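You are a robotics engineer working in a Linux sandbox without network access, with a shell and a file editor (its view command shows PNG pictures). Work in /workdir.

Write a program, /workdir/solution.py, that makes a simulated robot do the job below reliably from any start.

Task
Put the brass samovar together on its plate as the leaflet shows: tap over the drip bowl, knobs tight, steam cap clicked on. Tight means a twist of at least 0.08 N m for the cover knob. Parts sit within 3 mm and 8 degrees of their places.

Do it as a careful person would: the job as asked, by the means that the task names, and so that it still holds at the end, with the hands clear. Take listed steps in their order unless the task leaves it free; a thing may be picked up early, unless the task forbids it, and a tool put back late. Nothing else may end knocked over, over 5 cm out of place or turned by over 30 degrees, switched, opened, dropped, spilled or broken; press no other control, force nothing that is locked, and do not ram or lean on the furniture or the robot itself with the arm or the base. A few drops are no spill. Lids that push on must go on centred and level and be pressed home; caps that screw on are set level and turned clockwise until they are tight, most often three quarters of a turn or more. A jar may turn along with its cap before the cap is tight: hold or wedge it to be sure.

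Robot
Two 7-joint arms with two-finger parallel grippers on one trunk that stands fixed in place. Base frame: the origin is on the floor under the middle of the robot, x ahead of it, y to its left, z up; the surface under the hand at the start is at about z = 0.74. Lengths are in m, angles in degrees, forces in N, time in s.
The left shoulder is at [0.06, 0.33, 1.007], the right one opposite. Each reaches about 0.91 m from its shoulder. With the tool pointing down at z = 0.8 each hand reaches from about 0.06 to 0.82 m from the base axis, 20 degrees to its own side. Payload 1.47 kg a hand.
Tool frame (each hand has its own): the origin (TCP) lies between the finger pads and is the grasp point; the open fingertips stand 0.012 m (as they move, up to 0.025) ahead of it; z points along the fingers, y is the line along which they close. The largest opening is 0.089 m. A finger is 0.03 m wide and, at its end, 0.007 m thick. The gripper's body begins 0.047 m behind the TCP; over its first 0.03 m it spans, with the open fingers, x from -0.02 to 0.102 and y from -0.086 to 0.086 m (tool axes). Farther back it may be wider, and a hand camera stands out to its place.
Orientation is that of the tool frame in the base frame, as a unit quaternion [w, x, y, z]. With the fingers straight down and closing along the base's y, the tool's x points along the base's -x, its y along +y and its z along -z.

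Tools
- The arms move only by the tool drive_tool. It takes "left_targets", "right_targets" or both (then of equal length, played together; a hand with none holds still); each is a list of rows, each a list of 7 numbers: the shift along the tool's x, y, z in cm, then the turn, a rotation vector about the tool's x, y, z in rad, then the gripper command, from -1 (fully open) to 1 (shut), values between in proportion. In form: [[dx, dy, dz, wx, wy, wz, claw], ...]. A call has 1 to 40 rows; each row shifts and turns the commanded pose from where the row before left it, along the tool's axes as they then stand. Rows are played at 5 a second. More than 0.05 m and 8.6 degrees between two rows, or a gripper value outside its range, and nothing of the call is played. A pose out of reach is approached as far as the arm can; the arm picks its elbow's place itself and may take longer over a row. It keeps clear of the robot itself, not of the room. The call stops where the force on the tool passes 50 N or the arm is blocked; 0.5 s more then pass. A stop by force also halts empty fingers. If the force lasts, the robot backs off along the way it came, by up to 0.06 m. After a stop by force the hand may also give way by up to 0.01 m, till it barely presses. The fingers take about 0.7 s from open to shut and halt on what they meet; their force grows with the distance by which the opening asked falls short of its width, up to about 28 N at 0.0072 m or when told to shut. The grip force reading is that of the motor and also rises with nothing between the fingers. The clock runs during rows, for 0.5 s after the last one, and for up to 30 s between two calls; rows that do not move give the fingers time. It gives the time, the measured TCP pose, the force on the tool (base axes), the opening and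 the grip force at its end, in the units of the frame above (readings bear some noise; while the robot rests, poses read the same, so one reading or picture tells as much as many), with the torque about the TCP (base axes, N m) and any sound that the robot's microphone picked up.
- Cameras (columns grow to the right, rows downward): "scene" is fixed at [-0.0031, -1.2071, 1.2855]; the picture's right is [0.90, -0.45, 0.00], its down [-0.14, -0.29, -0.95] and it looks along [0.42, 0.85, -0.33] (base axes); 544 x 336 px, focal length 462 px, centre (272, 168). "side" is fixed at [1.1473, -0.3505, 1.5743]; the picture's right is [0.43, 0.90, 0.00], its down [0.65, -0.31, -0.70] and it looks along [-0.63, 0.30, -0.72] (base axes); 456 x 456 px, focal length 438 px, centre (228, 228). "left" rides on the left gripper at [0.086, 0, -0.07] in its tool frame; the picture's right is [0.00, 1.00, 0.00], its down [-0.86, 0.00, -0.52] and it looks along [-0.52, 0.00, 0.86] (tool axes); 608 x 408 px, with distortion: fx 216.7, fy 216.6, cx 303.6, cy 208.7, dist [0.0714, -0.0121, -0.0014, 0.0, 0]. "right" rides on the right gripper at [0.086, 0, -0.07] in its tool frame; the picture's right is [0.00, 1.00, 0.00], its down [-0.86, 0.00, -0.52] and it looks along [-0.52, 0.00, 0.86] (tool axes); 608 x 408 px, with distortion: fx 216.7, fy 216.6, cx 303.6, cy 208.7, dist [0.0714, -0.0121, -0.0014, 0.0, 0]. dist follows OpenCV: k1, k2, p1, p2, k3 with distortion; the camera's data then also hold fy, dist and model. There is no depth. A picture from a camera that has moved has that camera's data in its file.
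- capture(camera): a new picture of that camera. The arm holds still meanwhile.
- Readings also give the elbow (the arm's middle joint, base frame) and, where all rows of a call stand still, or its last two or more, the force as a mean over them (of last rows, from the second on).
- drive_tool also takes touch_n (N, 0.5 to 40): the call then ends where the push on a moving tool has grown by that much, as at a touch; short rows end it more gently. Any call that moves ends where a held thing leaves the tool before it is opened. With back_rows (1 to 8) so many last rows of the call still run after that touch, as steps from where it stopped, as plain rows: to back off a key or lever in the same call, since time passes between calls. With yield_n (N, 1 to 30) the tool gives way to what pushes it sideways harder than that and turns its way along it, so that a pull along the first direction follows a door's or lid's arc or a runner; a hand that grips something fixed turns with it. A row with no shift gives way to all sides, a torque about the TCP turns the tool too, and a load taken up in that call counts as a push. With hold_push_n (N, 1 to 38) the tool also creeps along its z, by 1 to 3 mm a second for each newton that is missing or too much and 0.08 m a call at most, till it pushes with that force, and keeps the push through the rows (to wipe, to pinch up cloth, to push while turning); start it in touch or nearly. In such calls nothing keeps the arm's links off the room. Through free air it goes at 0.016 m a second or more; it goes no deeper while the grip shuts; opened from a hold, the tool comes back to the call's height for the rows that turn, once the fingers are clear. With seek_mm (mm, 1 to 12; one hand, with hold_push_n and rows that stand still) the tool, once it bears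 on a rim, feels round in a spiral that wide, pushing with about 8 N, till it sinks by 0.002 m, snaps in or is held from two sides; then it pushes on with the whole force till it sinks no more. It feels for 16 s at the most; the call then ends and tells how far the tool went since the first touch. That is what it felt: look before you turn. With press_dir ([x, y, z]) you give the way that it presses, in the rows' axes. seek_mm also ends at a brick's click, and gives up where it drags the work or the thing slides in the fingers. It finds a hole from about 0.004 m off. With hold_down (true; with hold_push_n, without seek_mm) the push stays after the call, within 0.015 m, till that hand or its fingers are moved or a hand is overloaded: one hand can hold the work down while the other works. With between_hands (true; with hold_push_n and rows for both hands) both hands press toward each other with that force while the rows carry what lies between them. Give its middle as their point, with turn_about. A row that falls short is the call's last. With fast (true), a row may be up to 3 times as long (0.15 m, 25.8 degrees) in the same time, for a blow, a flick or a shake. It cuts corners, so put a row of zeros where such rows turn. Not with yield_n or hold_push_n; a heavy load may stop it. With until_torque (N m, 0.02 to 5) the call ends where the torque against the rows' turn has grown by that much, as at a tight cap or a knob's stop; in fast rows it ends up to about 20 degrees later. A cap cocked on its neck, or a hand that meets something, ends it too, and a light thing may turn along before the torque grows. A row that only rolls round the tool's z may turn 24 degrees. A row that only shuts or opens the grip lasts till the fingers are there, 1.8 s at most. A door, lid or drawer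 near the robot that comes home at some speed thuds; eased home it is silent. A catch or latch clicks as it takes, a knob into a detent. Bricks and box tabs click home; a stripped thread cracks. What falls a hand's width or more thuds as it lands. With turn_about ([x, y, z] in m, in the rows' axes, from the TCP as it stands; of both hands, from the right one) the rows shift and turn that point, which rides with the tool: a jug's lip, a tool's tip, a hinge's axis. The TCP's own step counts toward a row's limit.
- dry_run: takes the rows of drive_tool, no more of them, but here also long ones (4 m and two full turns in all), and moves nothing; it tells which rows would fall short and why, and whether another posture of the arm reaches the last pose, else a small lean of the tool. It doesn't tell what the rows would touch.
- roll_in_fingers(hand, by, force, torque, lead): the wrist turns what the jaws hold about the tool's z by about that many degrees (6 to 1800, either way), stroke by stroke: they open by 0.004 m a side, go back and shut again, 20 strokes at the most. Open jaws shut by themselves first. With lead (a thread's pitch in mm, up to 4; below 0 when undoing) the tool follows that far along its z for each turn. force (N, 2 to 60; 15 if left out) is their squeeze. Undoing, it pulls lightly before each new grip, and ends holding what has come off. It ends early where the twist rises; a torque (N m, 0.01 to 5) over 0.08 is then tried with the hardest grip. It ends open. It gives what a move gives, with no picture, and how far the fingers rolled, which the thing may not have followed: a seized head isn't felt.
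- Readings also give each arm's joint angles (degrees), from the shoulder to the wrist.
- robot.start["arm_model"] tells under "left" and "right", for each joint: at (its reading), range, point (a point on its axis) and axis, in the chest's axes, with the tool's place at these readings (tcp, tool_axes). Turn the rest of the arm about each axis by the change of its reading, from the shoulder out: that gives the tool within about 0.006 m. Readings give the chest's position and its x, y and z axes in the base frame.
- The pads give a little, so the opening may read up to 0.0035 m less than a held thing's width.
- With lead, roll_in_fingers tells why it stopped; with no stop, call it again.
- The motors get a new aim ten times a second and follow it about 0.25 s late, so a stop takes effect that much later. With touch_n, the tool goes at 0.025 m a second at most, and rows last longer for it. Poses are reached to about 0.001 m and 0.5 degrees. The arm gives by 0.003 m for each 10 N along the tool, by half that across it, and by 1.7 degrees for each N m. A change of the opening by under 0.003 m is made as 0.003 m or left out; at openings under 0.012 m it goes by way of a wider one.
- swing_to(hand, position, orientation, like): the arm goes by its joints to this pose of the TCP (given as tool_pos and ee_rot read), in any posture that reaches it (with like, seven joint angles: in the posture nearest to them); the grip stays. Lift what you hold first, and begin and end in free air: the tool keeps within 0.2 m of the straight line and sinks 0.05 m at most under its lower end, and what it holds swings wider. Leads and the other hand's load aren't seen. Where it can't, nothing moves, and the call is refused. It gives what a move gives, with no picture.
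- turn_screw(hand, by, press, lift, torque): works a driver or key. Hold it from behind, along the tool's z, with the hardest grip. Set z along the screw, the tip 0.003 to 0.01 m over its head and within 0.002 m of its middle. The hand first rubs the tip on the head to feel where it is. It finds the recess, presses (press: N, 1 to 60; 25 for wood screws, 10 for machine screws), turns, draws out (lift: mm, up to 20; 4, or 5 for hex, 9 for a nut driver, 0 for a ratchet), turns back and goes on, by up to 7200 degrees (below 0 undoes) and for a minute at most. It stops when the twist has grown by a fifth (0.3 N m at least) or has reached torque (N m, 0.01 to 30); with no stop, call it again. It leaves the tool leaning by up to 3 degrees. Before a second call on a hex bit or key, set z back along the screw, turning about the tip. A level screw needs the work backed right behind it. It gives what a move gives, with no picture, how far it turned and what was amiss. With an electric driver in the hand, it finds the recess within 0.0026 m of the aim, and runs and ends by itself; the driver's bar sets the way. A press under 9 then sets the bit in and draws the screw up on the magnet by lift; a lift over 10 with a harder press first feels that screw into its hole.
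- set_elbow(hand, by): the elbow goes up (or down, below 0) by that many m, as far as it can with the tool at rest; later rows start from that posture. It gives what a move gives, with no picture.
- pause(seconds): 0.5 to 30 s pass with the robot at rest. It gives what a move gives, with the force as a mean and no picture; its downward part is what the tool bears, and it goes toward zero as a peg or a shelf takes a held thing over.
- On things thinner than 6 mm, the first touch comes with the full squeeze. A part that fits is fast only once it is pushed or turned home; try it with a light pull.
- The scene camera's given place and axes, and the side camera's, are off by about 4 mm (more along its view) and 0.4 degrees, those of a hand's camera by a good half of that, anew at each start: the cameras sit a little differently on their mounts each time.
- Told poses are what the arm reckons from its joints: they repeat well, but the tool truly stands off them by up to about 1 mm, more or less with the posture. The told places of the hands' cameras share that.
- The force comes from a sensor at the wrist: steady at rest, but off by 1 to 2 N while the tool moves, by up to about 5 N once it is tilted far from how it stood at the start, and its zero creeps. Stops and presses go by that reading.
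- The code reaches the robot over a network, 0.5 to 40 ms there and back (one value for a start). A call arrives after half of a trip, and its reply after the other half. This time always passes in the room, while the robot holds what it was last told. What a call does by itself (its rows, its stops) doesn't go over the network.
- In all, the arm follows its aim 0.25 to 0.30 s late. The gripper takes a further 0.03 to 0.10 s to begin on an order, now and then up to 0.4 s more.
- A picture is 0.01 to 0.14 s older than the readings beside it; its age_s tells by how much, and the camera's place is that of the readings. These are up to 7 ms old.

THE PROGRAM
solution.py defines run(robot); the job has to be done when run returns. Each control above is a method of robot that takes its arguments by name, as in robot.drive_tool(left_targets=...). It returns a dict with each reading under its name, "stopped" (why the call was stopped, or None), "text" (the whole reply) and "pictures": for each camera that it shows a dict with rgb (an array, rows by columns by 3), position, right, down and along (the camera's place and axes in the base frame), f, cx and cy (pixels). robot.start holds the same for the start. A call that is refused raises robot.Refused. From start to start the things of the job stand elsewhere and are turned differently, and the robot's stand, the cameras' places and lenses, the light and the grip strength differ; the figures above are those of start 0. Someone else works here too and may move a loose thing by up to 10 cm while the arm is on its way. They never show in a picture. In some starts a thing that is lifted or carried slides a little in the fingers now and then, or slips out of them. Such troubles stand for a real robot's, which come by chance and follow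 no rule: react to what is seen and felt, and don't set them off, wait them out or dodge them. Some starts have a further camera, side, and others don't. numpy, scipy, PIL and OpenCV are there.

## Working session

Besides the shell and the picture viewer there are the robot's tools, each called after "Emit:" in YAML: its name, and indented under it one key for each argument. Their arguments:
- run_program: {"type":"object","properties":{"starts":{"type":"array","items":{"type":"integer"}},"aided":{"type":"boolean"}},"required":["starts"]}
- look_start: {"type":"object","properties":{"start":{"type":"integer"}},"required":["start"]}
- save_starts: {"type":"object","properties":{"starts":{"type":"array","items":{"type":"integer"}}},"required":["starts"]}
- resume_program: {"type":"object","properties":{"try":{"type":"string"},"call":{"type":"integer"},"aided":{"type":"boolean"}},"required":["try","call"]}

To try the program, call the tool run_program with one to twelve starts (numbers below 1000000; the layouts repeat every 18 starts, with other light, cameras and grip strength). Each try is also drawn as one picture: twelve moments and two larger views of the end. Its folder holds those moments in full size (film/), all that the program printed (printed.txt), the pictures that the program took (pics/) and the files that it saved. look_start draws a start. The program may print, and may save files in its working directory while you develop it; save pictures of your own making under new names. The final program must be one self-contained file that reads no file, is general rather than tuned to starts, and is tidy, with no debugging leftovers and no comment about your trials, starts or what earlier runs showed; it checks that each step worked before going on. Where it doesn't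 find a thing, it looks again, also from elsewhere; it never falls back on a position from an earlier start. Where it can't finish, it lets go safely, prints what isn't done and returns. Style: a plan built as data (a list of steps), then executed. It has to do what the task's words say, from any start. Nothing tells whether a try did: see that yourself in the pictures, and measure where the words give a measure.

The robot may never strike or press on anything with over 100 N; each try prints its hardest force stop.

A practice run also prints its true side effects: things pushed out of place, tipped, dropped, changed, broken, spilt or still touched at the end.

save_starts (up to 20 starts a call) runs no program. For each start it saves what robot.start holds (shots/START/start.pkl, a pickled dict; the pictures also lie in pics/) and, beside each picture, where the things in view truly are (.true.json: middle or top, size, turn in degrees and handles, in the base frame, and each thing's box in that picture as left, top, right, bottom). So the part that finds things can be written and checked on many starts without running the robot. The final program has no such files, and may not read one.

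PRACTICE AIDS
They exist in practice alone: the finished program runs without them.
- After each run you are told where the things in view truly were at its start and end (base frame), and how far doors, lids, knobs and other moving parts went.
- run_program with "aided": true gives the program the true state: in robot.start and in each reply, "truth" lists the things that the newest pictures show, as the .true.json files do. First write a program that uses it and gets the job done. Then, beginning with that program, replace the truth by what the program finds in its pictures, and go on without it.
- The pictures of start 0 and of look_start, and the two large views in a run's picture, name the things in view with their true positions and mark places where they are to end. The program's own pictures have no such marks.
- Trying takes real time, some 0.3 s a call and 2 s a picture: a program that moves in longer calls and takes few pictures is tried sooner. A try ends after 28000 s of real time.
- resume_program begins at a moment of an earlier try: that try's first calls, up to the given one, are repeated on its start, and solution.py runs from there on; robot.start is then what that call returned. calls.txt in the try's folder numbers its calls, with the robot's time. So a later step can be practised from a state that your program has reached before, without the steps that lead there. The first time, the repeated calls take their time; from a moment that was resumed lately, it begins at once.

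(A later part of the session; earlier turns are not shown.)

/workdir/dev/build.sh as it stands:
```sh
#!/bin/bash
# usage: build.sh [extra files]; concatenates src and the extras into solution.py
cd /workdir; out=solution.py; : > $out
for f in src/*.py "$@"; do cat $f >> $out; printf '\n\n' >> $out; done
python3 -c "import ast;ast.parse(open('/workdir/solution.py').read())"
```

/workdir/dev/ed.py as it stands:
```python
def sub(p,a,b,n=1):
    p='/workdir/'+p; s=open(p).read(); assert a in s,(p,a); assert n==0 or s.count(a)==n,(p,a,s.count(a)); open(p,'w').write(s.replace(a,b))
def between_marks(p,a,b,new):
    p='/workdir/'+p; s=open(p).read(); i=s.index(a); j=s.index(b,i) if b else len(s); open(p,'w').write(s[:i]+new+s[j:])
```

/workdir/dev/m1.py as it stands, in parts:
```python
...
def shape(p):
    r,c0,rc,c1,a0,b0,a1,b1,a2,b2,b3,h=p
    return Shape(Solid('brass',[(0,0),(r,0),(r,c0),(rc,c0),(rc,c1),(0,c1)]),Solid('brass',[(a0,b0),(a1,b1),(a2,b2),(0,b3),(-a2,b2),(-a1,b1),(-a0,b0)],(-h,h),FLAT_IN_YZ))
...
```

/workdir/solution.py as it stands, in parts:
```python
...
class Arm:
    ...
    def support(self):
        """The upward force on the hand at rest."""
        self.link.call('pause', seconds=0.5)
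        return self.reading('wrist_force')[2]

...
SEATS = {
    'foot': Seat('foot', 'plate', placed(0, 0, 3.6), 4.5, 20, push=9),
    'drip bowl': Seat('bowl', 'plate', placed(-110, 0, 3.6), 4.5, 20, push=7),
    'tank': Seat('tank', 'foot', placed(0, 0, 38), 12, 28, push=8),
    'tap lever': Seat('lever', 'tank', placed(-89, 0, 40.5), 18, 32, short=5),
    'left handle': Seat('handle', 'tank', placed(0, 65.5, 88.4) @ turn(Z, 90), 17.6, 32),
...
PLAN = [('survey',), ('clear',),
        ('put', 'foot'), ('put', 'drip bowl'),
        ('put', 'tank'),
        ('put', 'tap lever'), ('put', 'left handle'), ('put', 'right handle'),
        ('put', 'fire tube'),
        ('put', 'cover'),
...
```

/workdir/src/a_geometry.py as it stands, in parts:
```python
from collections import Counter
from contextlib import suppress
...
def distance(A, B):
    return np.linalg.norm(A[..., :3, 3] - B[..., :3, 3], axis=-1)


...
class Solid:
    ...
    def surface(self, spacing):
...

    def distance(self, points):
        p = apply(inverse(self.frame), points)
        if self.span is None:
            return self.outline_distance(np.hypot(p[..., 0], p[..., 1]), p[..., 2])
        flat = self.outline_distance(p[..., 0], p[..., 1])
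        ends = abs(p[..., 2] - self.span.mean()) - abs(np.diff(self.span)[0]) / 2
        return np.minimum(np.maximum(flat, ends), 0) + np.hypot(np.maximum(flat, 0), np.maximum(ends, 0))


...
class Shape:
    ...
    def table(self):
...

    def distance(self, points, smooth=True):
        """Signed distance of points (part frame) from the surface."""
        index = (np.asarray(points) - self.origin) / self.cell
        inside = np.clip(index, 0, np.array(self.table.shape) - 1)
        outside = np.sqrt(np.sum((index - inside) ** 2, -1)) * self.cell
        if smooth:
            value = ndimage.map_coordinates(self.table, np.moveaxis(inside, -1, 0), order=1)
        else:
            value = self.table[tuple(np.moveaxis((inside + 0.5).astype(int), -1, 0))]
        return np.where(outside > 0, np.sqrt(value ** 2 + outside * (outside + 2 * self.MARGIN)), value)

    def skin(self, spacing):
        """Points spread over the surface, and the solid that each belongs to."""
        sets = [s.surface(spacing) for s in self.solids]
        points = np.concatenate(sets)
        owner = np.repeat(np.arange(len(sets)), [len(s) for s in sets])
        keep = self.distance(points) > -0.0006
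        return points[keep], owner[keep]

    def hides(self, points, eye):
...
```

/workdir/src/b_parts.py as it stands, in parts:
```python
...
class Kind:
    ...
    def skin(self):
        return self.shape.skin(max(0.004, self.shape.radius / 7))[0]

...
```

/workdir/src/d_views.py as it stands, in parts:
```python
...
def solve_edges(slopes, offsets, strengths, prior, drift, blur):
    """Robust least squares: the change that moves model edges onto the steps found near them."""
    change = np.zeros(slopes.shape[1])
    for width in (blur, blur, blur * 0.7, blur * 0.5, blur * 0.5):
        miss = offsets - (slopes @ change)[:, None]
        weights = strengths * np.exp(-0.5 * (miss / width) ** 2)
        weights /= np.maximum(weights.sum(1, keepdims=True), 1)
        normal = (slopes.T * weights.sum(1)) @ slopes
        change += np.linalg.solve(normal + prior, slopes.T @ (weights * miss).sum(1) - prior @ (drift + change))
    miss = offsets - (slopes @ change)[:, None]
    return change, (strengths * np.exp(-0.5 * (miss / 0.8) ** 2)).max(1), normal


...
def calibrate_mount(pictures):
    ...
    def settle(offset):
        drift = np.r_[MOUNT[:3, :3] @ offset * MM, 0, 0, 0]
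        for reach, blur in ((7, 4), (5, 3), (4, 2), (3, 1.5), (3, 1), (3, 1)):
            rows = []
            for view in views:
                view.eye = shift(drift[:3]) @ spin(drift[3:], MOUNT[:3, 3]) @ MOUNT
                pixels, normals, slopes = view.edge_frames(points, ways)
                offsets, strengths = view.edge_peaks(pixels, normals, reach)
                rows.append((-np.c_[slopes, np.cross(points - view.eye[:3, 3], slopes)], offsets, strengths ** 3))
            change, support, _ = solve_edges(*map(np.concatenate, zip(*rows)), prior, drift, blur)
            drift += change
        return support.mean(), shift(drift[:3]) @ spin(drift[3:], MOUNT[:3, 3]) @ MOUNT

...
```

Emit:
resume_program:
  try: "034_start25"
  call: 286
  aided: true

```text
start 25: the program ran to its end; ended at 574 s after 69 calls; force stops 0; side effects: none; picture: runs/035_start25/film.png
truly, at the start (base frame, m): keyhole plate middle [0.533, -0.07, 0.757], turned -90.0 degrees; samovar foot middle [0.366, 0.082, 0.777], turned -98.0 degrees; drip bowl middle [0.415, 0.233, 0.769], turned 44.0 degrees; samovar tank middle [0.739, 0.16, 0.802], turned -55.0 degrees; tap lever middle [0.429, 0.393, 0.765], turned -55.0 degrees; fire tube middle [0.591, 0.316, 0.822], turned -26.0 degrees; tank cover middle [0.386, -0.266, 0.763], turned -175.0 degrees; side handle middle [0.497, 0.352, 0.757], turned 15.0 degrees; side handle middle [0.681, -0.365, 0.757], turned 125.0 degrees; chimney crown middle [0.569, -0.236, 0.77], turned -93.0 degrees; little teapot middle [0.638, -0.499, 0.786], turned -180.0 degrees; little teapot top middle [0.687, -0.195, 0.767], turned -170.0 degrees; cover knob middle [0.503, -0.539, 0.75], turned 10.0 degrees;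 cover knob middle [0.463, -0.49, 0.763], turned 90.0 degrees; steam cap middle [0.506, -0.448, 0.76], turned 169.0 degrees; samovar parts board middle [0.53, -0.07, 0.756], turned -90.0 degrees
truly, at the end (base frame, m): keyhole plate middle [0.533, -0.07, 0.757], turned -90.0 degrees; samovar foot middle [0.58, -0.07, 0.781], turned -126.0 degrees; drip bowl middle [0.47, -0.07, 0.773], turned 15.0 degrees; samovar tank middle [0.552, -0.07, 0.857], turned -89.0 degrees; tap lever middle [0.491, -0.07, 0.86], turned 91.0 degrees; fire tube middle [0.58, -0.069, 0.887], turned 19.0 degrees; tank cover middle [0.58, -0.069, 0.925], turned -89.0 degrees; side handle middle [0.581, -0.148, 0.899], turned -89.0 degrees; side handle middle [0.58, 0.01, 0.899], turned 91.0 degrees; chimney crown middle [0.569, -0.236, 0.77], turned -93.0 degrees; little teapot middle [0.638, -0.499, 0.786], turned -180.0 degrees; little teapot top middle [0.687, -0.195, 0.767], turned -170.0 degrees; cover knob middle [0.503, -0.539, 0.75], turned 10.0 degrees; cover knob middle [0.463, -0.49, 0.763], turned 90.0 degrees; steam cap middle [0.536, -0.07, 0.935], turned 123.0 degrees; churn crank middle [0.28, 0.576, 1.026], turned to 0.0 degrees (shut 0.0, open 360.0)
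truly, parts that move: churn crank turns from 0 (shut) to 360 (open) degrees: 0 at the start, 0 to 0 on the way, 0 at the end
[put steam cap 286-332 t548 r164 c18] [click steam cap 332-354 t570 r231 c1] LEFT []
== end at call 355 clock 574.1 real 236
```

```bash
cd /workdir; grep -e '#' -e '==' runs/035_start25/log.txt | cut -c1-180
```

```text
== put steam cap
   # examine cap 1 [1.   0.57] true-mine [-0.5  0.3  0.2] tilt 90/90.0 yaw 259.0/-42.2
   # plan cap 1 LAY-BY [-0.03 -0.27  0.01] tilt 90 12 right 7.3
   # near cap 1 right (0, 0, 10.5) lean 0 in part 90
   # sight cap 1 [0.64 1.  ] true-mine [0.1 0.3 0.3] tilt 90/90.1 yaw 59.0/-30.7
   # lower True [-0.1  0.2  2. ]
   # examine cap 1 [1.   0.67] true-mine [ 0.1 -0.4  0.2] tilt 90/90.0 yaw 61.0/-159.7
   # plan cap 1 seat 24 right 9.8
   # near cap 1 right (0, 0, 10) lean 0 in part 90
   # sight cap 1 [0.49 0.55] true-mine [0.5 0.7 0.1] tilt 1/0.4 yaw 214.0/-44.5 true-mine [-0.3  0.9 -1.1] tilt 0/0.1 yaw 1.0/-0.1
   # lower True [-0.2 -0.3  1.9]
   # sits cap 1 [1.   0.64] true-mine [-0.   0.7 -0. ] tilt 0/0.0 yaw 214.0/-44.3
   # off [-0.   0.1  0.2] 0.1 -0.0
== click steam cap
   # near cap 1 left (0, 0, 21) lean 10 in part 10
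   # sits cap 1 [1.  0.8] true-mine [-0.  -0.6 -0.3] tilt 0/0.1 yaw 213.0/-0.1
   # off [-0.   0.4 -0.5] 0.1 -0.0
== end
```

```bash
cd /workdir/dev; python3 - <<'E'
from ed import *
p='src/a_geometry.py'
sub(p,"from collections import Counter",'''"""Puts the brass samovar together.

The parts are found by fitting simple solid models to the pictures of the hands' cameras. PLAN lists the steps and
SEATS tells where each part goes; a Fitter carries the steps out, checks each, and tries again after a setback.
"""
from collections import Counter''')
sub(p,"def distance(self, points, smooth=True):","def distance(self, points):")
sub(p,'''        if smooth:
            value = ndimage.map_coordinates(self.table, np.moveaxis(inside, -1, 0), order=1)
        else:
            value = self.table[tuple(np.moveaxis((inside + 0.5).astype(int), -1, 0))]
''','''        value = ndimage.map_coordinates(self.table, np.moveaxis(inside, -1, 0), order=1)
''')
sub(p,'''        """Points spread over the surface, and the solid that each belongs to."""
        sets = [s.surface(spacing) for s in self.solids]
        points = np.concatenate(sets)
        owner = np.repeat(np.arange(len(sets)), [len(s) for s in sets])
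        keep = self.distance(points) > -0.0006
        return points[keep], owner[keep]
''','''        """Points spread over the surface."""
        points = np.concatenate([solid.surface(spacing) for solid in self.solids])
        return points[self.distance(points) > -0.0006]
''')
sub('src/b_parts.py',"self.shape.radius / 7))[0]","self.shape.radius / 7))")
sub('src/d_views.py',"(strengths * np.exp(-0.5 * (miss / 0.8) ** 2)).max(1), normal","(strengths * np.exp(-0.5 * (miss / 0.8) ** 2)).max(1)")
sub('src/d_views.py',"change, support, _ = solve_edges","change, support = solve_edges")
sub('src/d_views.py','''"""Robust least squares: the change that moves model edges onto the steps found near them."""''','''"""Robust least squares: the change that moves model edges onto the steps found near them, and each edge's support."""''')
E
grep -n "smooth=\|, False)\|\.skin(" ../src/*.py; cd /workdir; dev/build.sh; python3 -m pyflakes solution.py 2>&1 | head -3; python3 - <<'E'
import ast,re,collections
s=open('/workdir/solution.py').read(); T=ast.parse(s)
names=collections.Counter(re.findall(r'[A-Za-z_]\w*',s))
for n in ast.walk(T):
    if isinstance(n,(ast.FunctionDef,ast.ClassDef)) and names[n.name]<2: print('unused',n.name)
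    if isinstance(n,ast.Name) and isinstance(n.ctx,ast.Store) and names[n.id]<2: print('unused',n.id)
    if isinstance(n,ast.alias) and names[n.asname or n.name]<2: print('unused',n.name)
    if isinstance(n,ast.FunctionDef):
        used={m.id for m in ast.walk(n) if isinstance(m,ast.Name) and isinstance(m.ctx,ast.Load)}
        for a in n.args.args:
            if a.arg not in used and a.arg!='self': print('arg',n.name,a.arg)
        for m in ast.walk(n):
            if isinstance(m,ast.Name) and isinstance(m.ctx,ast.Store) and m.id not in used and m.id!='_': print('local',n.name,m.id)
print(len(s.split('\n')),max(map(len,s.split('\n'))),sum(len(l)>120 for l in s.split('\n')))
E
grep -n '#' solution.py | grep -v -- '# ----' | cut -c1-160; cd dev; python3 k1.py 7,16
```

```text
../src/b_parts.py:90:        return self.shape.skin(max(0.004, self.shape.radius / 7))
python3.13: No module named pyflakes
2508 137 51
301:# Each stands on its origin as it does in the finished samovar, whose tap points along -x.
480:# One finger: y counts from its pad, z from its tip.
783:# The outline of an open finger as its hand's camera sees it: from, to (mm; y counts from the pad), samples.
1393:                # Rows count to a tenth of a millimetre; what one leaves over goes into the next.
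1580:# The leans about its y in which a part is set down to be taken anew, where that is not just upright.
1736:# The parts in the order in which they are looked for: the big ones first.
1739:# Where the cameras go for the survey, from the board's middle: eye x, target x, y to the arm's side, height.
1915:# The cover goes on a little anticlockwise (degrees), since tightening the knobs takes it along.
1934:# Each step is a method of the Fitter and its arguments.
2198:            # A knob or cap that has caught would take the cover up with it.
put left handle: 'V' object has no attribute 'sees'
put left handle: 'V' object has no attribute 'sees'
put left handle: 'V' object has no attribute 'sees'
put left handle: 'V' object has no attribute 'sees'
put left handle: 'V' object has no attribute 'sees'
put left handle: 'V' object has no attribute 'sees'
7 LEFT [('put', 'left handle')] ['put drip bowl c13'] cpu30 t174 calls114 pics52 bad0
put left handle: 'V' object has no attribute 'sees'
put left handle: 'V' object has no attribute 'sees'
put left handle: 'V' object has no attribute 'sees'
put left handle: 'V' object has no attribute 'sees'
put left handle: 'V' object has no attribute 'sees'
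put left handle: 'V' object has no attribute 'sees'
16 LEFT [('put', 'left handle')] ['put drip bowl c19'] cpu35 t188 calls109 pics52 bad0
```

```bash
cd /workdir; wc -l solution.py; cat dev/build.sh; python -c "import ast;ast.parse(open('solution.py').read());print('ok')"; ls; free -m
```

```text
2507 solution.py
#!/bin/bash
# usage: build.sh [extra files]; concatenates src and the extras into solution.py
cd /workdir; out=solution.py; : > $out
for f in src/*.py "$@"; do cat $f >> $out; printf '\n\n' >> $out; done
python3 -c "import ast;ast.parse(open('/workdir/solution.py').read())"
ok
dev
pics
runs
shots
show_true.py
solution.py
src
src_bak1
src_bak2
src_bak3
start0
v
               total        used        free      shared  buff/cache   available
Mem:            3984         399        3508          13         320        3585
Swap:              0           0           0
```

```bash
cd /workdir; cp solution.py /tmp/sol_before.py; dev/build.sh; cmp solution.py /tmp/sol_before.py && echo same; head -40 solution.py; tail -60 solution.py; ls runs | tail -5
```

```text
same
"""Puts the brass samovar together.

The parts are found by fitting simple solid models to the pictures of the hands' cameras. PLAN lists the steps and
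SEATS tells where each part goes; a Fitter carries the steps out, checks each, and tries again after a setback.
"""
from collections import Counter
from contextlib import suppress
from dataclasses import dataclass
from functools import cache, cached_property
from itertools import product

import cv2
import numpy as np
from scipy import ndimage
from scipy.linalg import block_diag
from scipy.sparse.csgraph import dijkstra
from scipy.spatial import cKDTree
from scipy.spatial.distance import cdist
from scipy.spatial.transform import Rotation

# ---------------------------------------------------------------- poses (4 x 4, metres)

MM = 0.001
X, Y, Z = np.eye(3)


def unit(v):
    v = np.asarray(v, float)
    return v / np.maximum(np.linalg.norm(v, axis=-1, keepdims=True), 1e-12)


def pose(rotation=None, place=(0, 0, 0)):
    T = np.eye(4)
    if rotation is not None:
        T[:3, :3] = rotation
    T[:3, 3] = place
    return T


def shift(*v):
        """Turn a knob in strokes of this angle, in short and uneven ones once it resists; whether it got tight."""
        felt, wound = [0], 0
        while wound < 360 * TURNS:
            sweep = angle if max(felt[-2:]) < 0.6 * TIGHT else 12 + 7 * len(felt) % 30
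            felt.append(self.stroke(arm, axis, sweep))
            wound += sweep
            if sum(twist > 1.25 * TIGHT for twist in felt[-5:]) > 1:
                return True
        return False

    # ---- the whole

    def inspect(self):
        """Look the samovar over from both sides. An outer part that has left its seat is to be put there anew."""
        parts = {name: thing for name, thing in self.seated.items() if name in SEATS}
        points, views = np.concatenate([thing.marks()[::3] for thing in (self.plate, *parts.values())]), []
        for arm in self.arms:
            views += self.look(arm, points, 0.2 + 0.4 * np.ptp(points[:, 2]), (30, 45, 15), views, [self.plate, *parts.values()])
        if borne_out(self.plate, views, self.room.known()) < 0.25:
            self.find_plate(views)
        for name in parts:
            self.follow(name, views, 8)
        bearing = {base for name in parts for base in (SEATS[name].base, SEATS[name].guide)}
        for name, thing in parts.items():
            if name not in bearing and borne_out(thing, views, self.room.known()) < 0.25:
                try:
                    self.check(name, thing, views, SEATS[name].proud)
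                except Setback as setback:
                    print(setback)
                    del self.seated[name]
                    self.done -= {step for step in self.done if name in step}

    def work(self, plan):
        """Carry out the steps in their order, each with some tries; the steps that are left undone."""
        tries = Counter()
        while left := [step for step in plan if step not in self.done]:
            step = left[0]
            if tries[step] == TRIES:
                break
            tries[step] += 1
            try:
                getattr(self, step[0])(*step[1:])
                if all(earlier in self.done for earlier in plan[:plan.index(step)]):
                    self.done.add(step)
                self.tried.clear()
            except Exception as setback:
                print(f"{' '.join(step)}: {setback}")
                self.withdraw()
                if plan[0] in self.done:
                    with suppress(Exception):
                        self.inspect()
        self.withdraw()
        return left


def run(robot):
    left = Fitter(robot).work(PLAN)
    print('Not done: ' + ', '.join(' '.join(step) for step in left) if left else 'The samovar is put together.')


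034_start33
034_start34
034_start53
035_start25
kin
```

Emit:
run_program:
  starts: [40,43,44,46,47,49,50,55,56,71]

```text
start 40: the program ran to its end; ended at 1134 s after 678 calls; force stops 0; side effects: none; picture: runs/036_start40/film.png
truly, at the start (base frame, m): keyhole plate middle [0.633, -0.07, 0.757], turned -90.0 degrees; samovar foot middle [0.622, 0.117, 0.777], turned 77.0 degrees; drip bowl middle [0.463, 0.246, 0.769], turned 29.0 degrees; samovar tank middle [0.801, 0.153, 0.802], turned -80.0 degrees; tap lever middle [0.698, 0.382, 0.765], turned -148.0 degrees; fire tube middle [0.551, 0.394, 0.81], turned -81.0 degrees; tank cover middle [0.545, -0.255, 0.763], turned -90.0 degrees; side handle middle [0.63, 0.369, 0.75], turned 78.0 degrees; side handle middle [0.527, -0.361, 0.757], turned -77.0 degrees; chimney crown middle [0.668, -0.196, 0.77], turned -90.0 degrees; little teapot middle [0.73, -0.355, 0.786], turned -80.0 degrees; little teapot top middle [0.783, -0.229, 0.767], turned 162.0 degrees; cover knob middle [0.522, -0.481, 0.763], turned 22.0 degrees; cover knob middle [0.745, -0.461, 0.763], turned -80.0 degrees; steam cap middle [0.627, -0.41, 0.76], turned 36.0 degrees; samovar parts board middle [0.63, -0.07, 0.756], turned -90.0 degrees
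truly, at the end (base frame, m): keyhole plate middle [0.636, -0.069, 0.757], turned -90.0 degrees; samovar foot middle [0.683, -0.069, 0.781], turned 48.0 degrees; drip bowl middle [0.573, -0.069, 0.773], turned -1.0 degrees; samovar tank middle [0.656, -0.07, 0.857], turned -90.0 degrees; tap lever middle [0.595, -0.07, 0.86], turned 90.0 degrees; fire tube middle [0.684, -0.069, 0.887], turned 156.0 degrees; tank cover middle [0.684, -0.069, 0.925], turned -90.0 degrees; side handle middle [0.685, -0.148, 0.899], turned -90.0 degrees; side handle middle [0.684, 0.01, 0.899], turned 90.0 degrees; chimney crown middle [0.684, -0.069, 0.963], turned -90.0 degrees; little teapot middle [0.684, -0.068, 1.005], turned -90.0 degrees; little teapot top middle [0.683, -0.069, 1.047], turned 177.0 degrees; cover knob middle [0.684, -0.022, 0.939], turned 167.0 degrees; cover knob middle [0.684, -0.116, 0.939], turned -66.0 degrees; steam cap middle [0.64, -0.069, 0.935], turned 137.0 degrees; churn crank middle [0.38, 0.576, 1.026], turned to 0.0 degrees (shut 0.0, open 360.0)
truly, parts that move: churn crank turns from 0 (shut) to 360 (open) degrees: 0 at the start, 0 to 0 on the way, 0 at the end
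The samovar is put together.

start 43: the program ran to its end; ended at 1117 s after 652 calls; force stops 0; side effects: none; picture: runs/036_start43/film.png
truly, at the start (base frame, m): keyhole plate middle [0.533, -0.07, 0.757], turned -90.0 degrees; samovar foot middle [0.366, 0.082, 0.777], turned -98.0 degrees; drip bowl middle [0.415, 0.233, 0.769], turned 44.0 degrees; samovar tank middle [0.739, 0.16, 0.802], turned -55.0 degrees; tap lever middle [0.429, 0.393, 0.765], turned -54.0 degrees; fire tube middle [0.591, 0.316, 0.822], turned -26.0 degrees; tank cover middle [0.386, -0.266, 0.763], turned -175.0 degrees; side handle middle [0.497, 0.352, 0.757], turned 15.0 degrees; side handle middle [0.681, -0.365, 0.757], turned 126.0 degrees; chimney crown middle [0.569, -0.236, 0.77], turned -93.0 degrees; little teapot middle [0.638, -0.499, 0.786], turned -180.0 degrees; little teapot top middle [0.687, -0.195, 0.767], turned -170.0 degrees; cover knob middle [0.503, -0.539, 0.75], turned 10.0 degrees; cover knob middle [0.463, -0.49, 0.763], turned 90.0 degrees; steam cap middle [0.507, -0.448, 0.76], turned 169.0 degrees; samovar parts board middle [0.53, -0.07, 0.756], turned -90.0 degrees
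truly, at the end (base frame, m): keyhole plate middle [0.534, -0.07, 0.757], turned -90.0 degrees; samovar foot middle [0.581, -0.069, 0.781], turned -126.0 degrees; drip bowl middle [0.47, -0.07, 0.773], turned 15.0 degrees; samovar tank middle [0.553, -0.07, 0.857], turned -89.0 degrees; tap lever middle [0.492, -0.072, 0.86], turned 92.0 degrees; fire tube middle [0.582, -0.069, 0.887], turned 23.0 degrees; tank cover middle [0.581, -0.069, 0.925], turned -90.0 degrees; side handle middle [0.583, -0.148, 0.899], turned -89.0 degrees; side handle middle [0.579, 0.01, 0.899], turned 91.0 degrees; chimney crown middle [0.582, -0.07, 0.963], turned -93.0 degrees; little teapot middle [0.582, -0.069, 1.005], turned -89.0 degrees; little teapot top middle [0.582, -0.07, 1.047], turned -153.0 degrees; cover knob middle [0.581, -0.022, 0.939], turned 154.0 degrees; cover knob middle [0.581, -0.116, 0.939], turned -57.0 degrees; steam cap middle [0.537, -0.069, 0.935], turned 122.0 degrees; churn crank middle [0.28, 0.576, 1.026], turned to 0.0 degrees (shut 0.0, open 360.0)
truly, parts that move: churn crank turns from 0 (shut) to 360 (open) degrees: 0 at the start, 0 to 0 on the way, 0 at the end
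The samovar is put together.

start 44: the program ran to its end; ended at 1173 s after 690 calls; force stops 0; side effects: none; picture: runs/036_start44/film.png
truly, at the start (base frame, m): keyhole plate middle [0.583, 0.03, 0.757], turned -90.0 degrees; samovar foot middle [0.463, 0.181, 0.777], turned 75.0 degrees; drip bowl middle [0.47, 0.305, 0.769], turned -90.0 degrees; samovar tank middle [0.73, 0.242, 0.814], turned -36.0 degrees; tap lever middle [0.636, 0.436, 0.777], turned 100.0 degrees; fire tube middle [0.629, 0.553, 0.76], turned 0.0 degrees; tank cover middle [0.495, -0.155, 0.763], turned -90.0 degrees; side handle middle [0.484, 0.458, 0.757], turned 22.0 degrees; side handle middle [0.475, -0.386, 0.757], turned 62.0 degrees; chimney crown middle [0.618, -0.154, 0.77], turned 149.0 degrees; little teapot middle [0.653, -0.36, 0.786], turned 143.0 degrees; little teapot top middle [0.801, 0.065, 0.755], turned -108.0 degrees; cover knob middle [0.698, -0.235, 0.762], turned 144.0 degrees; cover knob middle [0.594, -0.227, 0.762], turned 15.0 degrees; steam cap middle [0.463, -0.24, 0.76], turned -2.0 degrees; samovar parts board middle [0.58, 0.03, 0.756], turned -90.0 degrees
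truly, at the end (base frame, m): keyhole plate middle [0.584, 0.03, 0.757], turned -90.0 degrees; samovar foot middle [0.63, 0.031, 0.781], turned 31.0 degrees; drip bowl middle [0.52, 0.03, 0.773], turned -90.0 degrees; samovar tank middle [0.603, 0.031, 0.857], turned -88.0 degrees; tap lever middle [0.542, 0.029, 0.86], turned 92.0 degrees; fire tube middle [0.631, 0.032, 0.887], turned -129.0 degrees; tank cover middle [0.631, 0.032, 0.925], turned -89.0 degrees; side handle middle [0.633, -0.048, 0.899], turned -88.0 degrees; side handle middle [0.629, 0.11, 0.899], turned 92.0 degrees; chimney crown middle [0.632, 0.032, 0.963], turned 149.0 degrees; little teapot middle [0.632, 0.032, 1.005], turned -90.0 degrees; little teapot top middle [0.632, 0.032, 1.047], turned -78.0 degrees; cover knob middle [0.632, -0.015, 0.939], turned -105.0 degrees; cover knob middle [0.629, 0.079, 0.939], turned -170.0 degrees; steam cap middle [0.587, 0.031, 0.935], turned -122.0 degrees; churn crank middle [0.33, 0.676, 1.026], turned to 0.0 degrees (shut 0.0, open 360.0)
truly, parts that move: churn crank turns from 0 (shut) to 360 (open) degrees: 0 at the start, 0 to 0 on the way, 0 at the end
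The samovar is put together.

start 46: the program ran to its end; ended at 706 s after 330 calls; force stops 0; side effects: none; picture: runs/036_start46/film.png
truly, at the start (base frame, m): keyhole plate middle [0.583, -0.02, 0.757], turned -90.0 degrees; samovar foot middle [0.48, 0.14, 0.777], turned -90.0 degrees; drip bowl middle [0.429, 0.244, 0.769], turned -176.0 degrees; samovar tank middle [0.7, 0.235, 0.814], turned -96.0 degrees; tap lever middle [0.513, 0.457, 0.765], turned -21.0 degrees; fire tube middle [0.568, 0.417, 0.822], turned 174.0 degrees; tank cover middle [0.495, -0.205, 0.763], turned -90.0 degrees; side handle middle [0.65, 0.386, 0.766], turned 108.0 degrees; side handle middle [0.586, -0.414, 0.768], turned 127.0 degrees; chimney crown middle [0.62, -0.17, 0.77], turned -90.0 degrees; little teapot middle [0.67, -0.274, 0.786], turned 167.0 degrees; little teapot top middle [0.71, -0.16, 0.767], turned -90.0 degrees; cover knob middle [0.502, -0.437, 0.763], turned 74.0 degrees; cover knob middle [0.66, -0.379, 0.763], turned -47.0 degrees; steam cap middle [0.687, -0.418, 0.76], turned 30.0 degrees; samovar parts board middle [0.58, -0.02, 0.756], turned -90.0 degrees
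truly, at the end (base frame, m): keyhole plate middle [0.583, -0.02, 0.757], turned -90.0 degrees; samovar foot middle [0.63, -0.02, 0.781], turned -104.0 degrees; drip bowl middle [0.521, -0.02, 0.773], turned -125.0 degrees; samovar tank middle [0.603, -0.021, 0.857], turned -89.0 degrees; tap lever middle [0.542, -0.022, 0.86], turned -89.0 degrees; fire tube middle [0.568, 0.417, 0.822], turned 174.0 degrees; tank cover middle [0.495, -0.205, 0.763], turned -90.0 degrees; side handle middle [0.652, 0.369, 0.766], turned 107.0 degrees; side handle middle [0.63, 0.058, 0.899], turned 91.0 degrees; chimney crown middle [0.62, -0.17, 0.77], turned -90.0 degrees; little teapot middle [0.67, -0.274, 0.786], turned 167.0 degrees; little teapot top middle [0.71, -0.16, 0.767], turned -90.0 degrees; cover knob middle [0.502, -0.437, 0.763], turned 74.0 degrees; cover knob middle [0.66, -0.379, 0.763], turned -47.0 degrees; steam cap middle [0.687, -0.418, 0.76], turned 30.0 degrees; churn crank middle [0.33, 0.626, 1.026], turned to 0.0 degrees (shut 0.0, open 360.0)
truly, parts that move: churn crank turns from 0 (shut) to 360 (open) degrees: 0 at the start, 0 to 0 on the way, 0 at the end
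put drip bowl: the bowl 1 slipped out of the fingers
put right handle: the handle 2 slipped out of the fingers
put right handle: the fingers met something on their way to the handle 2
put right handle: the fingers met something on their way to the handle 2
put right handle: the fingers met something on their way to the handle 2
put right handle: the fingers met something on their way to the handle 2
put right handle: the fingers met something on their way to the handle 2
Not done: put right handle, put fire tube, put cover, put steam cap, click steam cap, put left knob, put right knob, tighten left knob, tighten right knob, put crown, put teapot, put teapot top, inspect

start 47: the program ran to its end; ended at 1292 s after 769 calls; force stops 0; side effects: none; picture: runs/036_start47/film.png
truly, at the start (base frame, m): keyhole plate middle [0.489, -0.022, 0.757], turned -90.0 degrees; samovar foot middle [0.386, 0.138, 0.777], turned -90.0 degrees; drip bowl middle [0.337, 0.261, 0.769], turned -109.0 degrees; samovar tank middle [0.693, 0.173, 0.802], turned -13.0 degrees; tap lever middle [0.45, 0.339, 0.777], turned 148.0 degrees; fire tube middle [0.54, 0.364, 0.822], turned 24.0 degrees; tank cover middle [0.341, -0.201, 0.763], turned 23.0 degrees; side handle middle [0.468, 0.42, 0.756], turned 10.0 degrees; side handle middle [0.347, -0.403, 0.757], turned -179.0 degrees; chimney crown middle [0.474, -0.16, 0.77], turned -103.0 degrees; little teapot middle [0.533, -0.503, 0.774], turned -14.0 degrees; little teapot top middle [0.616, -0.162, 0.767], turned -90.0 degrees; cover knob middle [0.476, -0.368, 0.763], turned 138.0 degrees; cover knob middle [0.431, -0.371, 0.763], turned -80.0 degrees; steam cap middle [0.571, -0.41, 0.76],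 turned -119.0 degrees; samovar parts board middle [0.486, -0.022, 0.756], turned -90.0 degrees
truly, at the end (base frame, m): keyhole plate middle [0.49, -0.023, 0.757], turned -90.0 degrees; samovar foot middle [0.537, -0.023, 0.781], turned -123.0 degrees; drip bowl middle [0.427, -0.024, 0.773], turned 132.0 degrees; samovar tank middle [0.51, -0.024, 0.857], turned -89.0 degrees; tap lever middle [0.449, -0.025, 0.86], turned 91.0 degrees; fire tube middle [0.539, -0.023, 0.887], turned 66.0 degrees; tank cover middle [0.538, -0.023, 0.925], turned -90.0 degrees; side handle middle [0.536, 0.056, 0.899], turned 91.0 degrees; side handle middle [0.539, -0.102, 0.899], turned -89.0 degrees; chimney crown middle [0.538, -0.023, 0.963], turned -72.0 degrees; little teapot middle [0.539, -0.022, 1.005], turned -90.0 degrees; little teapot top middle [0.539, -0.023, 1.047], turned -78.0 degrees; cover knob middle [0.538, 0.024, 0.939], turned 104.0 degrees; cover knob middle [0.538, -0.07, 0.939], turned -77.0 degrees; steam cap middle [0.494, -0.023, 0.935], turned 136.0 degrees; churn crank middle [0.23, 0.626, 1.026], turned to 0.0 degrees (shut 0.0, open 360.0)
truly, parts that move: churn crank turns from 0 (shut) to 360 (open) degrees: 0 at the start, 0 to 0 on the way, 0 at the end
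The samovar is put together.

start 49: the program ran to its end; ended at 1364 s after 761 calls; force stops 0; side effects: none; picture: runs/036_start49/film.png
truly, at the start (base frame, m): keyhole plate middle [0.526, -0.077, 0.757], turned -91.0 degrees; samovar foot middle [0.425, 0.085, 0.777], turned -91.0 degrees; drip bowl middle [0.562, 0.126, 0.769], turned 66.0 degrees; samovar tank middle [0.753, 0.082, 0.791], turned 16.0 degrees; tap lever middle [0.57, 0.357, 0.777], turned -64.0 degrees; fire tube middle [0.485, 0.282, 0.822], turned -94.0 degrees; tank cover middle [0.377, -0.249, 0.763], turned -112.0 degrees; side handle middle [0.502, 0.365, 0.75], turned 72.0 degrees; side handle middle [0.467, -0.516, 0.752], turned 55.0 degrees; chimney crown middle [0.561, -0.227, 0.77], turned -91.0 degrees; little teapot middle [0.628, -0.323, 0.786], turned -10.0 degrees; little teapot top middle [0.707, -0.066, 0.762], turned 170.0 degrees; cover knob middle [0.559, -0.438, 0.763], turned 108.0 degrees; cover knob middle [0.656, -0.489, 0.763], turned -46.0 degrees; steam cap middle [0.422, -0.457, 0.76], turned 85.0 degrees; samovar parts board middle [0.523, -0.077, 0.756], turned -91.0 degrees
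truly, at the end (base frame, m): keyhole plate middle [0.526, -0.077, 0.757], turned -91.0 degrees; samovar foot middle [0.573, -0.078, 0.781], turned -120.0 degrees; drip bowl middle [0.464, -0.076, 0.773], turned 51.0 degrees; samovar tank middle [0.546, -0.077, 0.857], turned -92.0 degrees; tap lever middle [0.484, -0.075, 0.86], turned -92.0 degrees; fire tube middle [0.574, -0.078, 0.887], turned 162.0 degrees; tank cover middle [0.574, -0.077, 0.925], turned -92.0 degrees; side handle middle [0.571, -0.157, 0.899], turned -92.0 degrees; side handle middle [0.576, 0.001, 0.899], turned 88.0 degrees; chimney crown middle [0.575, -0.078, 0.963], turned -77.0 degrees; little teapot middle [0.574, -0.078, 1.005], turned -91.0 degrees; little teapot top middle [0.574, -0.078, 1.047], turned 20.0 degrees; cover knob middle [0.572, -0.124, 0.939], turned -39.0 degrees; cover knob middle [0.575, -0.03, 0.939], turned 122.0 degrees; steam cap middle [0.53, -0.076, 0.935], turned 146.0 degrees
truly, parts that move: churn crank turns from 0 (shut) to 360 (open) degrees: 0 at the start, 0 to 0 on the way, 0 at the end; churn paddle turns from 0 (shut) to 360 (open) degrees: 0 at the start, 0 to 0 on the way, 0 at the end
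put left handle: no free way to bring the handle 1
put right handle: the handle 2 slipped out of the fingers
The samovar is put together.

start 50: the program ran to its end; ended at 1175 s after 661 calls; force stops 0; side effects: none; picture: runs/036_start50/film.png
truly, at the start (base frame, m): keyhole plate middle [0.483, 0.03, 0.757], turned -90.0 degrees; samovar foot middle [0.38, 0.19, 0.777], turned -90.0 degrees; drip bowl middle [0.37, 0.305, 0.769], turned -90.0 degrees; samovar tank middle [0.537, 0.245, 0.814], turned -90.0 degrees; tap lever middle [0.439, 0.444, 0.777], turned -32.0 degrees; fire tube middle [0.533, 0.391, 0.822], turned -100.0 degrees; tank cover middle [0.395, -0.155, 0.763], turned -90.0 degrees; side handle middle [0.571, 0.466, 0.75], turned 88.0 degrees; side handle middle [0.571, -0.387, 0.766], turned -140.0 degrees; chimney crown middle [0.52, -0.12, 0.77], turned -90.0 degrees; little teapot middle [0.58, -0.255, 0.786], turned -80.0 degrees; little teapot top middle [0.668, 0.1, 0.761], turned 12.0 degrees; cover knob middle [0.43, -0.362, 0.763], turned -96.0 degrees; cover knob middle [0.474, -0.285, 0.763], turned -54.0 degrees; steam cap middle [0.463, -0.439, 0.748], turned -55.0 degrees; samovar parts board middle [0.48, 0.03, 0.756], turned -90.0 degrees
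truly, at the end (base frame, m): keyhole plate middle [0.483, 0.029, 0.757], turned -90.0 degrees; samovar foot middle [0.53, 0.029, 0.781], turned -119.0 degrees; drip bowl middle [0.42, 0.028, 0.773], turned -45.0 degrees; samovar tank middle [0.502, 0.028, 0.857], turned -90.0 degrees; tap lever middle [0.441, 0.028, 0.86], turned -88.0 degrees; fire tube middle [0.531, 0.029, 0.887], turned -87.0 degrees; tank cover middle [0.53, 0.028, 0.925], turned -90.0 degrees; side handle middle [0.53, 0.108, 0.899], turned 90.0 degrees; side handle middle [0.531, -0.05, 0.899], turned -90.0 degrees; chimney crown middle [0.531, 0.028, 0.963], turned -120.0 degrees; little teapot middle [0.53, 0.029, 1.005], turned -90.0 degrees; little teapot top middle [0.53, 0.029, 1.047], turned -49.0 degrees; cover knob middle [0.53, 0.075, 0.939], turned 167.0 degrees; cover knob middle [0.53, -0.019, 0.939], turned -65.0 degrees; steam cap middle [0.486, 0.028, 0.935], turned 150.0 degrees; churn crank middle [0.23, 0.676, 1.026], turned to 0.0 degrees (shut 0.0, open 360.0)
truly, parts that move: churn crank turns from 0 (shut) to 360 (open) degrees: 0 at the start, 0 to 0 on the way, 0 at the end
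The samovar is put together.

start 55: the program ran to its end; ended at 1161 s after 691 calls; force stops 0; side effects: none; picture: runs/036_start55/film.png
truly, at the start (base frame, m): keyhole plate middle [0.533, 0.03, 0.757], turned -90.0 degrees; samovar foot middle [0.51, 0.232, 0.777], turned -130.0 degrees; drip bowl middle [0.349, 0.297, 0.765], turned -36.0 degrees; samovar tank middle [0.751, 0.122, 0.802], turned -9.0 degrees; tap lever middle [0.64, 0.46, 0.777], turned 173.0 degrees; fire tube middle [0.613, 0.35, 0.822], turned 51.0 degrees; tank cover middle [0.445, -0.155, 0.763], turned -90.0 degrees; side handle middle [0.475, 0.437, 0.757], turned -173.0 degrees; side handle middle [0.477, -0.427, 0.754], turned -39.0 degrees; chimney crown middle [0.57, -0.12, 0.77], turned -90.0 degrees; little teapot middle [0.627, -0.309, 0.786], turned -96.0 degrees; little teapot top middle [0.685, -0.159, 0.767], turned 109.0 degrees; cover knob middle [0.46, -0.363, 0.763], turned 0.0 degrees; cover knob middle [0.529, -0.378, 0.762], turned -130.0 degrees; steam cap middle [0.539, -0.318, 0.76], turned 166.0 degrees; samovar parts board middle [0.53, 0.03, 0.756], turned -90.0 degrees
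truly, at the end (base frame, m): keyhole plate middle [0.534, 0.03, 0.757], turned -90.0 degrees; samovar foot middle [0.581, 0.03, 0.781], turned 172.0 degrees; drip bowl middle [0.471, 0.03, 0.773], turned -46.0 degrees; samovar tank middle [0.554, 0.03, 0.857], turned -90.0 degrees; tap lever middle [0.493, 0.031, 0.86], turned 90.0 degrees; fire tube middle [0.582, 0.03, 0.887], turned 72.0 degrees; tank cover middle [0.582, 0.03, 0.925], turned -91.0 degrees; side handle middle [0.581, 0.109, 0.899], turned 90.0 degrees; side handle middle [0.582, -0.049, 0.899], turned -90.0 degrees; chimney crown middle [0.583, 0.031, 0.963], turned -106.0 degrees; little teapot middle [0.583, 0.032, 1.005], turned -90.0 degrees; little teapot top middle [0.583, 0.032, 1.047], turned 139.0 degrees; cover knob middle [0.583, 0.077, 0.939], turned -164.0 degrees; cover knob middle [0.581, -0.017, 0.939], turned -81.0 degrees; steam cap middle [0.538, 0.031, 0.935], turned 160.0 degrees; churn crank middle [0.28, 0.676, 1.026], turned to 0.0 degrees (shut 0.0, open 360.0)
truly, parts that move: churn crank turns from 0 (shut) to 360 (open) degrees: 0 at the start, 0 to 0 on the way, 0 at the end
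The samovar is put together.

start 56: the program ran to its end; ended at 380 s after 178 calls; force stops 0; side effects: none; picture: runs/036_start56/film.png
truly, at the start (base frame, m): keyhole plate middle [0.633, -0.07, 0.757], turned -90.0 degrees; samovar foot middle [0.631, 0.156, 0.777], turned -101.0 degrees; drip bowl middle [0.463, 0.212, 0.769], turned 120.0 degrees; samovar tank middle [0.863, 0.149, 0.791], turned 18.0 degrees; tap lever middle [0.579, 0.256, 0.777], turned -17.0 degrees; fire tube middle [0.699, 0.33, 0.822], turned 148.0 degrees; tank cover middle [0.529, -0.255, 0.763], turned -94.0 degrees; side handle middle [0.61, 0.376, 0.75], turned 72.0 degrees; side handle middle [0.667, -0.484, 0.757], turned -90.0 degrees; chimney crown middle [0.67, -0.22, 0.77], turned -90.0 degrees; little teapot middle [0.73, -0.355, 0.786], turned -80.0 degrees; little teapot top middle [0.76, -0.21, 0.767], turned -90.0 degrees; cover knob middle [0.548, -0.434, 0.763], turned -80.0 degrees; cover knob middle [0.566, -0.552, 0.75], turned -130.0 degrees; steam cap middle [0.642, -0.41, 0.76], turned 24.0 degrees; samovar parts board middle [0.63, -0.07, 0.756], turned -90.0 degrees
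truly, at the end (base frame, m): keyhole plate middle [0.633, -0.07, 0.757], turned -90.0 degrees; samovar foot middle [0.68, -0.071, 0.781], turned 172.0 degrees; drip bowl middle [0.569, -0.07, 0.773], turned 91.0 degrees; samovar tank middle [0.84, 0.127, 0.788], turned 58.0 degrees; tap lever middle [0.579, 0.256, 0.777], turned -17.0 degrees; fire tube middle [0.699, 0.33, 0.822], turned 148.0 degrees; tank cover middle [0.529, -0.255, 0.763], turned -94.0 degrees; side handle middle [0.61, 0.376, 0.75], turned 72.0 degrees; side handle middle [0.667, -0.484, 0.757], turned -90.0 degrees; chimney crown middle [0.67, -0.22, 0.77], turned -90.0 degrees; little teapot middle [0.73, -0.355, 0.786], turned -80.0 degrees; little teapot top middle [0.76, -0.21, 0.767], turned -90.0 degrees; cover knob middle [0.548, -0.434, 0.763], turned -80.0 degrees; cover knob middle [0.566, -0.552, 0.75], turned -130.0 degrees; steam cap middle [0.642, -0.41, 0.76], turned 24.0 degrees; churn crank middle [0.38, 0.576, 1.026], turned to 0.0 degrees (shut 0.0, open 360.0)
truly, parts that move: churn crank turns from 0 (shut) to 360 (open) degrees: 0 at the start, 0 to 0 on the way, 0 at the end
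put tank: the tank 1 slipped out of the fingers
put tank: no way to take the tank 1
put tank: no way to take the tank 1
put tank: no way to take the tank 1
put tank: no way to take the tank 1
put tank: no way to take the tank 1
Not done: put tank, put tap lever, put left handle, put right handle, put fire tube, put cover, put steam cap, click steam cap, put left knob, put right knob, tighten left knob, tighten right knob, put crown, put teapot, put teapot top, inspect

start 71: the program ran to its end; ended at 1418 s after 793 calls; force stops 0; side effects: none; picture: runs/036_start71/film.png
truly, at the start (base frame, m): keyhole plate middle [0.633, -0.02, 0.757], turned -90.0 degrees; samovar foot middle [0.53, 0.14, 0.777], turned -90.0 degrees; drip bowl middle [0.498, 0.292, 0.769], turned -168.0 degrees; samovar tank middle [0.858, 0.208, 0.802], turned 64.0 degrees; tap lever middle [0.573, 0.408, 0.777], turned 77.0 degrees; fire tube middle [0.653, 0.284, 0.822], turned -56.0 degrees; tank cover middle [0.512, -0.196, 0.763], turned -92.0 degrees; side handle middle [0.646, 0.501, 0.754], turned -108.0 degrees; side handle middle [0.664, -0.492, 0.754], turned -172.0 degrees; chimney crown middle [0.67, -0.17, 0.77], turned -90.0 degrees; little teapot middle [0.706, -0.273, 0.786], turned -13.0 degrees; little teapot top middle [0.844, 0.014, 0.755], turned 155.0 degrees; cover knob middle [0.518, -0.342, 0.762], turned 160.0 degrees; cover knob middle [0.545, -0.452, 0.762], turned -104.0 degrees; steam cap middle [0.65, -0.459, 0.76], turned -143.0 degrees; samovar parts board middle [0.63, -0.02, 0.756], turned -90.0 degrees
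truly, at the end (base frame, m): keyhole plate middle [0.634, -0.02, 0.757], turned -90.0 degrees; samovar foot middle [0.681, -0.02, 0.781], turned -119.0 degrees; drip bowl middle [0.571, -0.021, 0.773], turned -166.0 degrees; samovar tank middle [0.653, -0.02, 0.857], turned -88.0 degrees; tap lever middle [0.592, -0.022, 0.86], turned 92.0 degrees; fire tube middle [0.681, -0.019, 0.887], turned 21.0 degrees; tank cover middle [0.68, -0.019, 0.925], turned -89.0 degrees; side handle middle [0.679, 0.06, 0.899], turned 92.0 degrees; side handle middle [0.684, -0.098, 0.899], turned -88.0 degrees; chimney crown middle [0.68, -0.019, 0.963], turned -73.0 degrees; little teapot middle [0.68, -0.019, 1.005], turned -88.0 degrees; little teapot top middle [0.681, -0.019, 1.047], turned -143.0 degrees; cover knob middle [0.681, -0.066, 0.939], turned -70.0 degrees; cover knob middle [0.68, 0.028, 0.939], turned 134.0 degrees; steam cap middle [0.636, -0.019, 0.935], turned 162.0 degrees; churn crank middle [0.38, 0.626, 1.026], turned to 0.0 degrees (shut 0.0, open 360.0)
truly, parts that move: churn crank turns from 0 (shut) to 360 (open) degrees: 0 at the start, 0 to 0 on the way, 0 at the end
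The samovar is put together.
```

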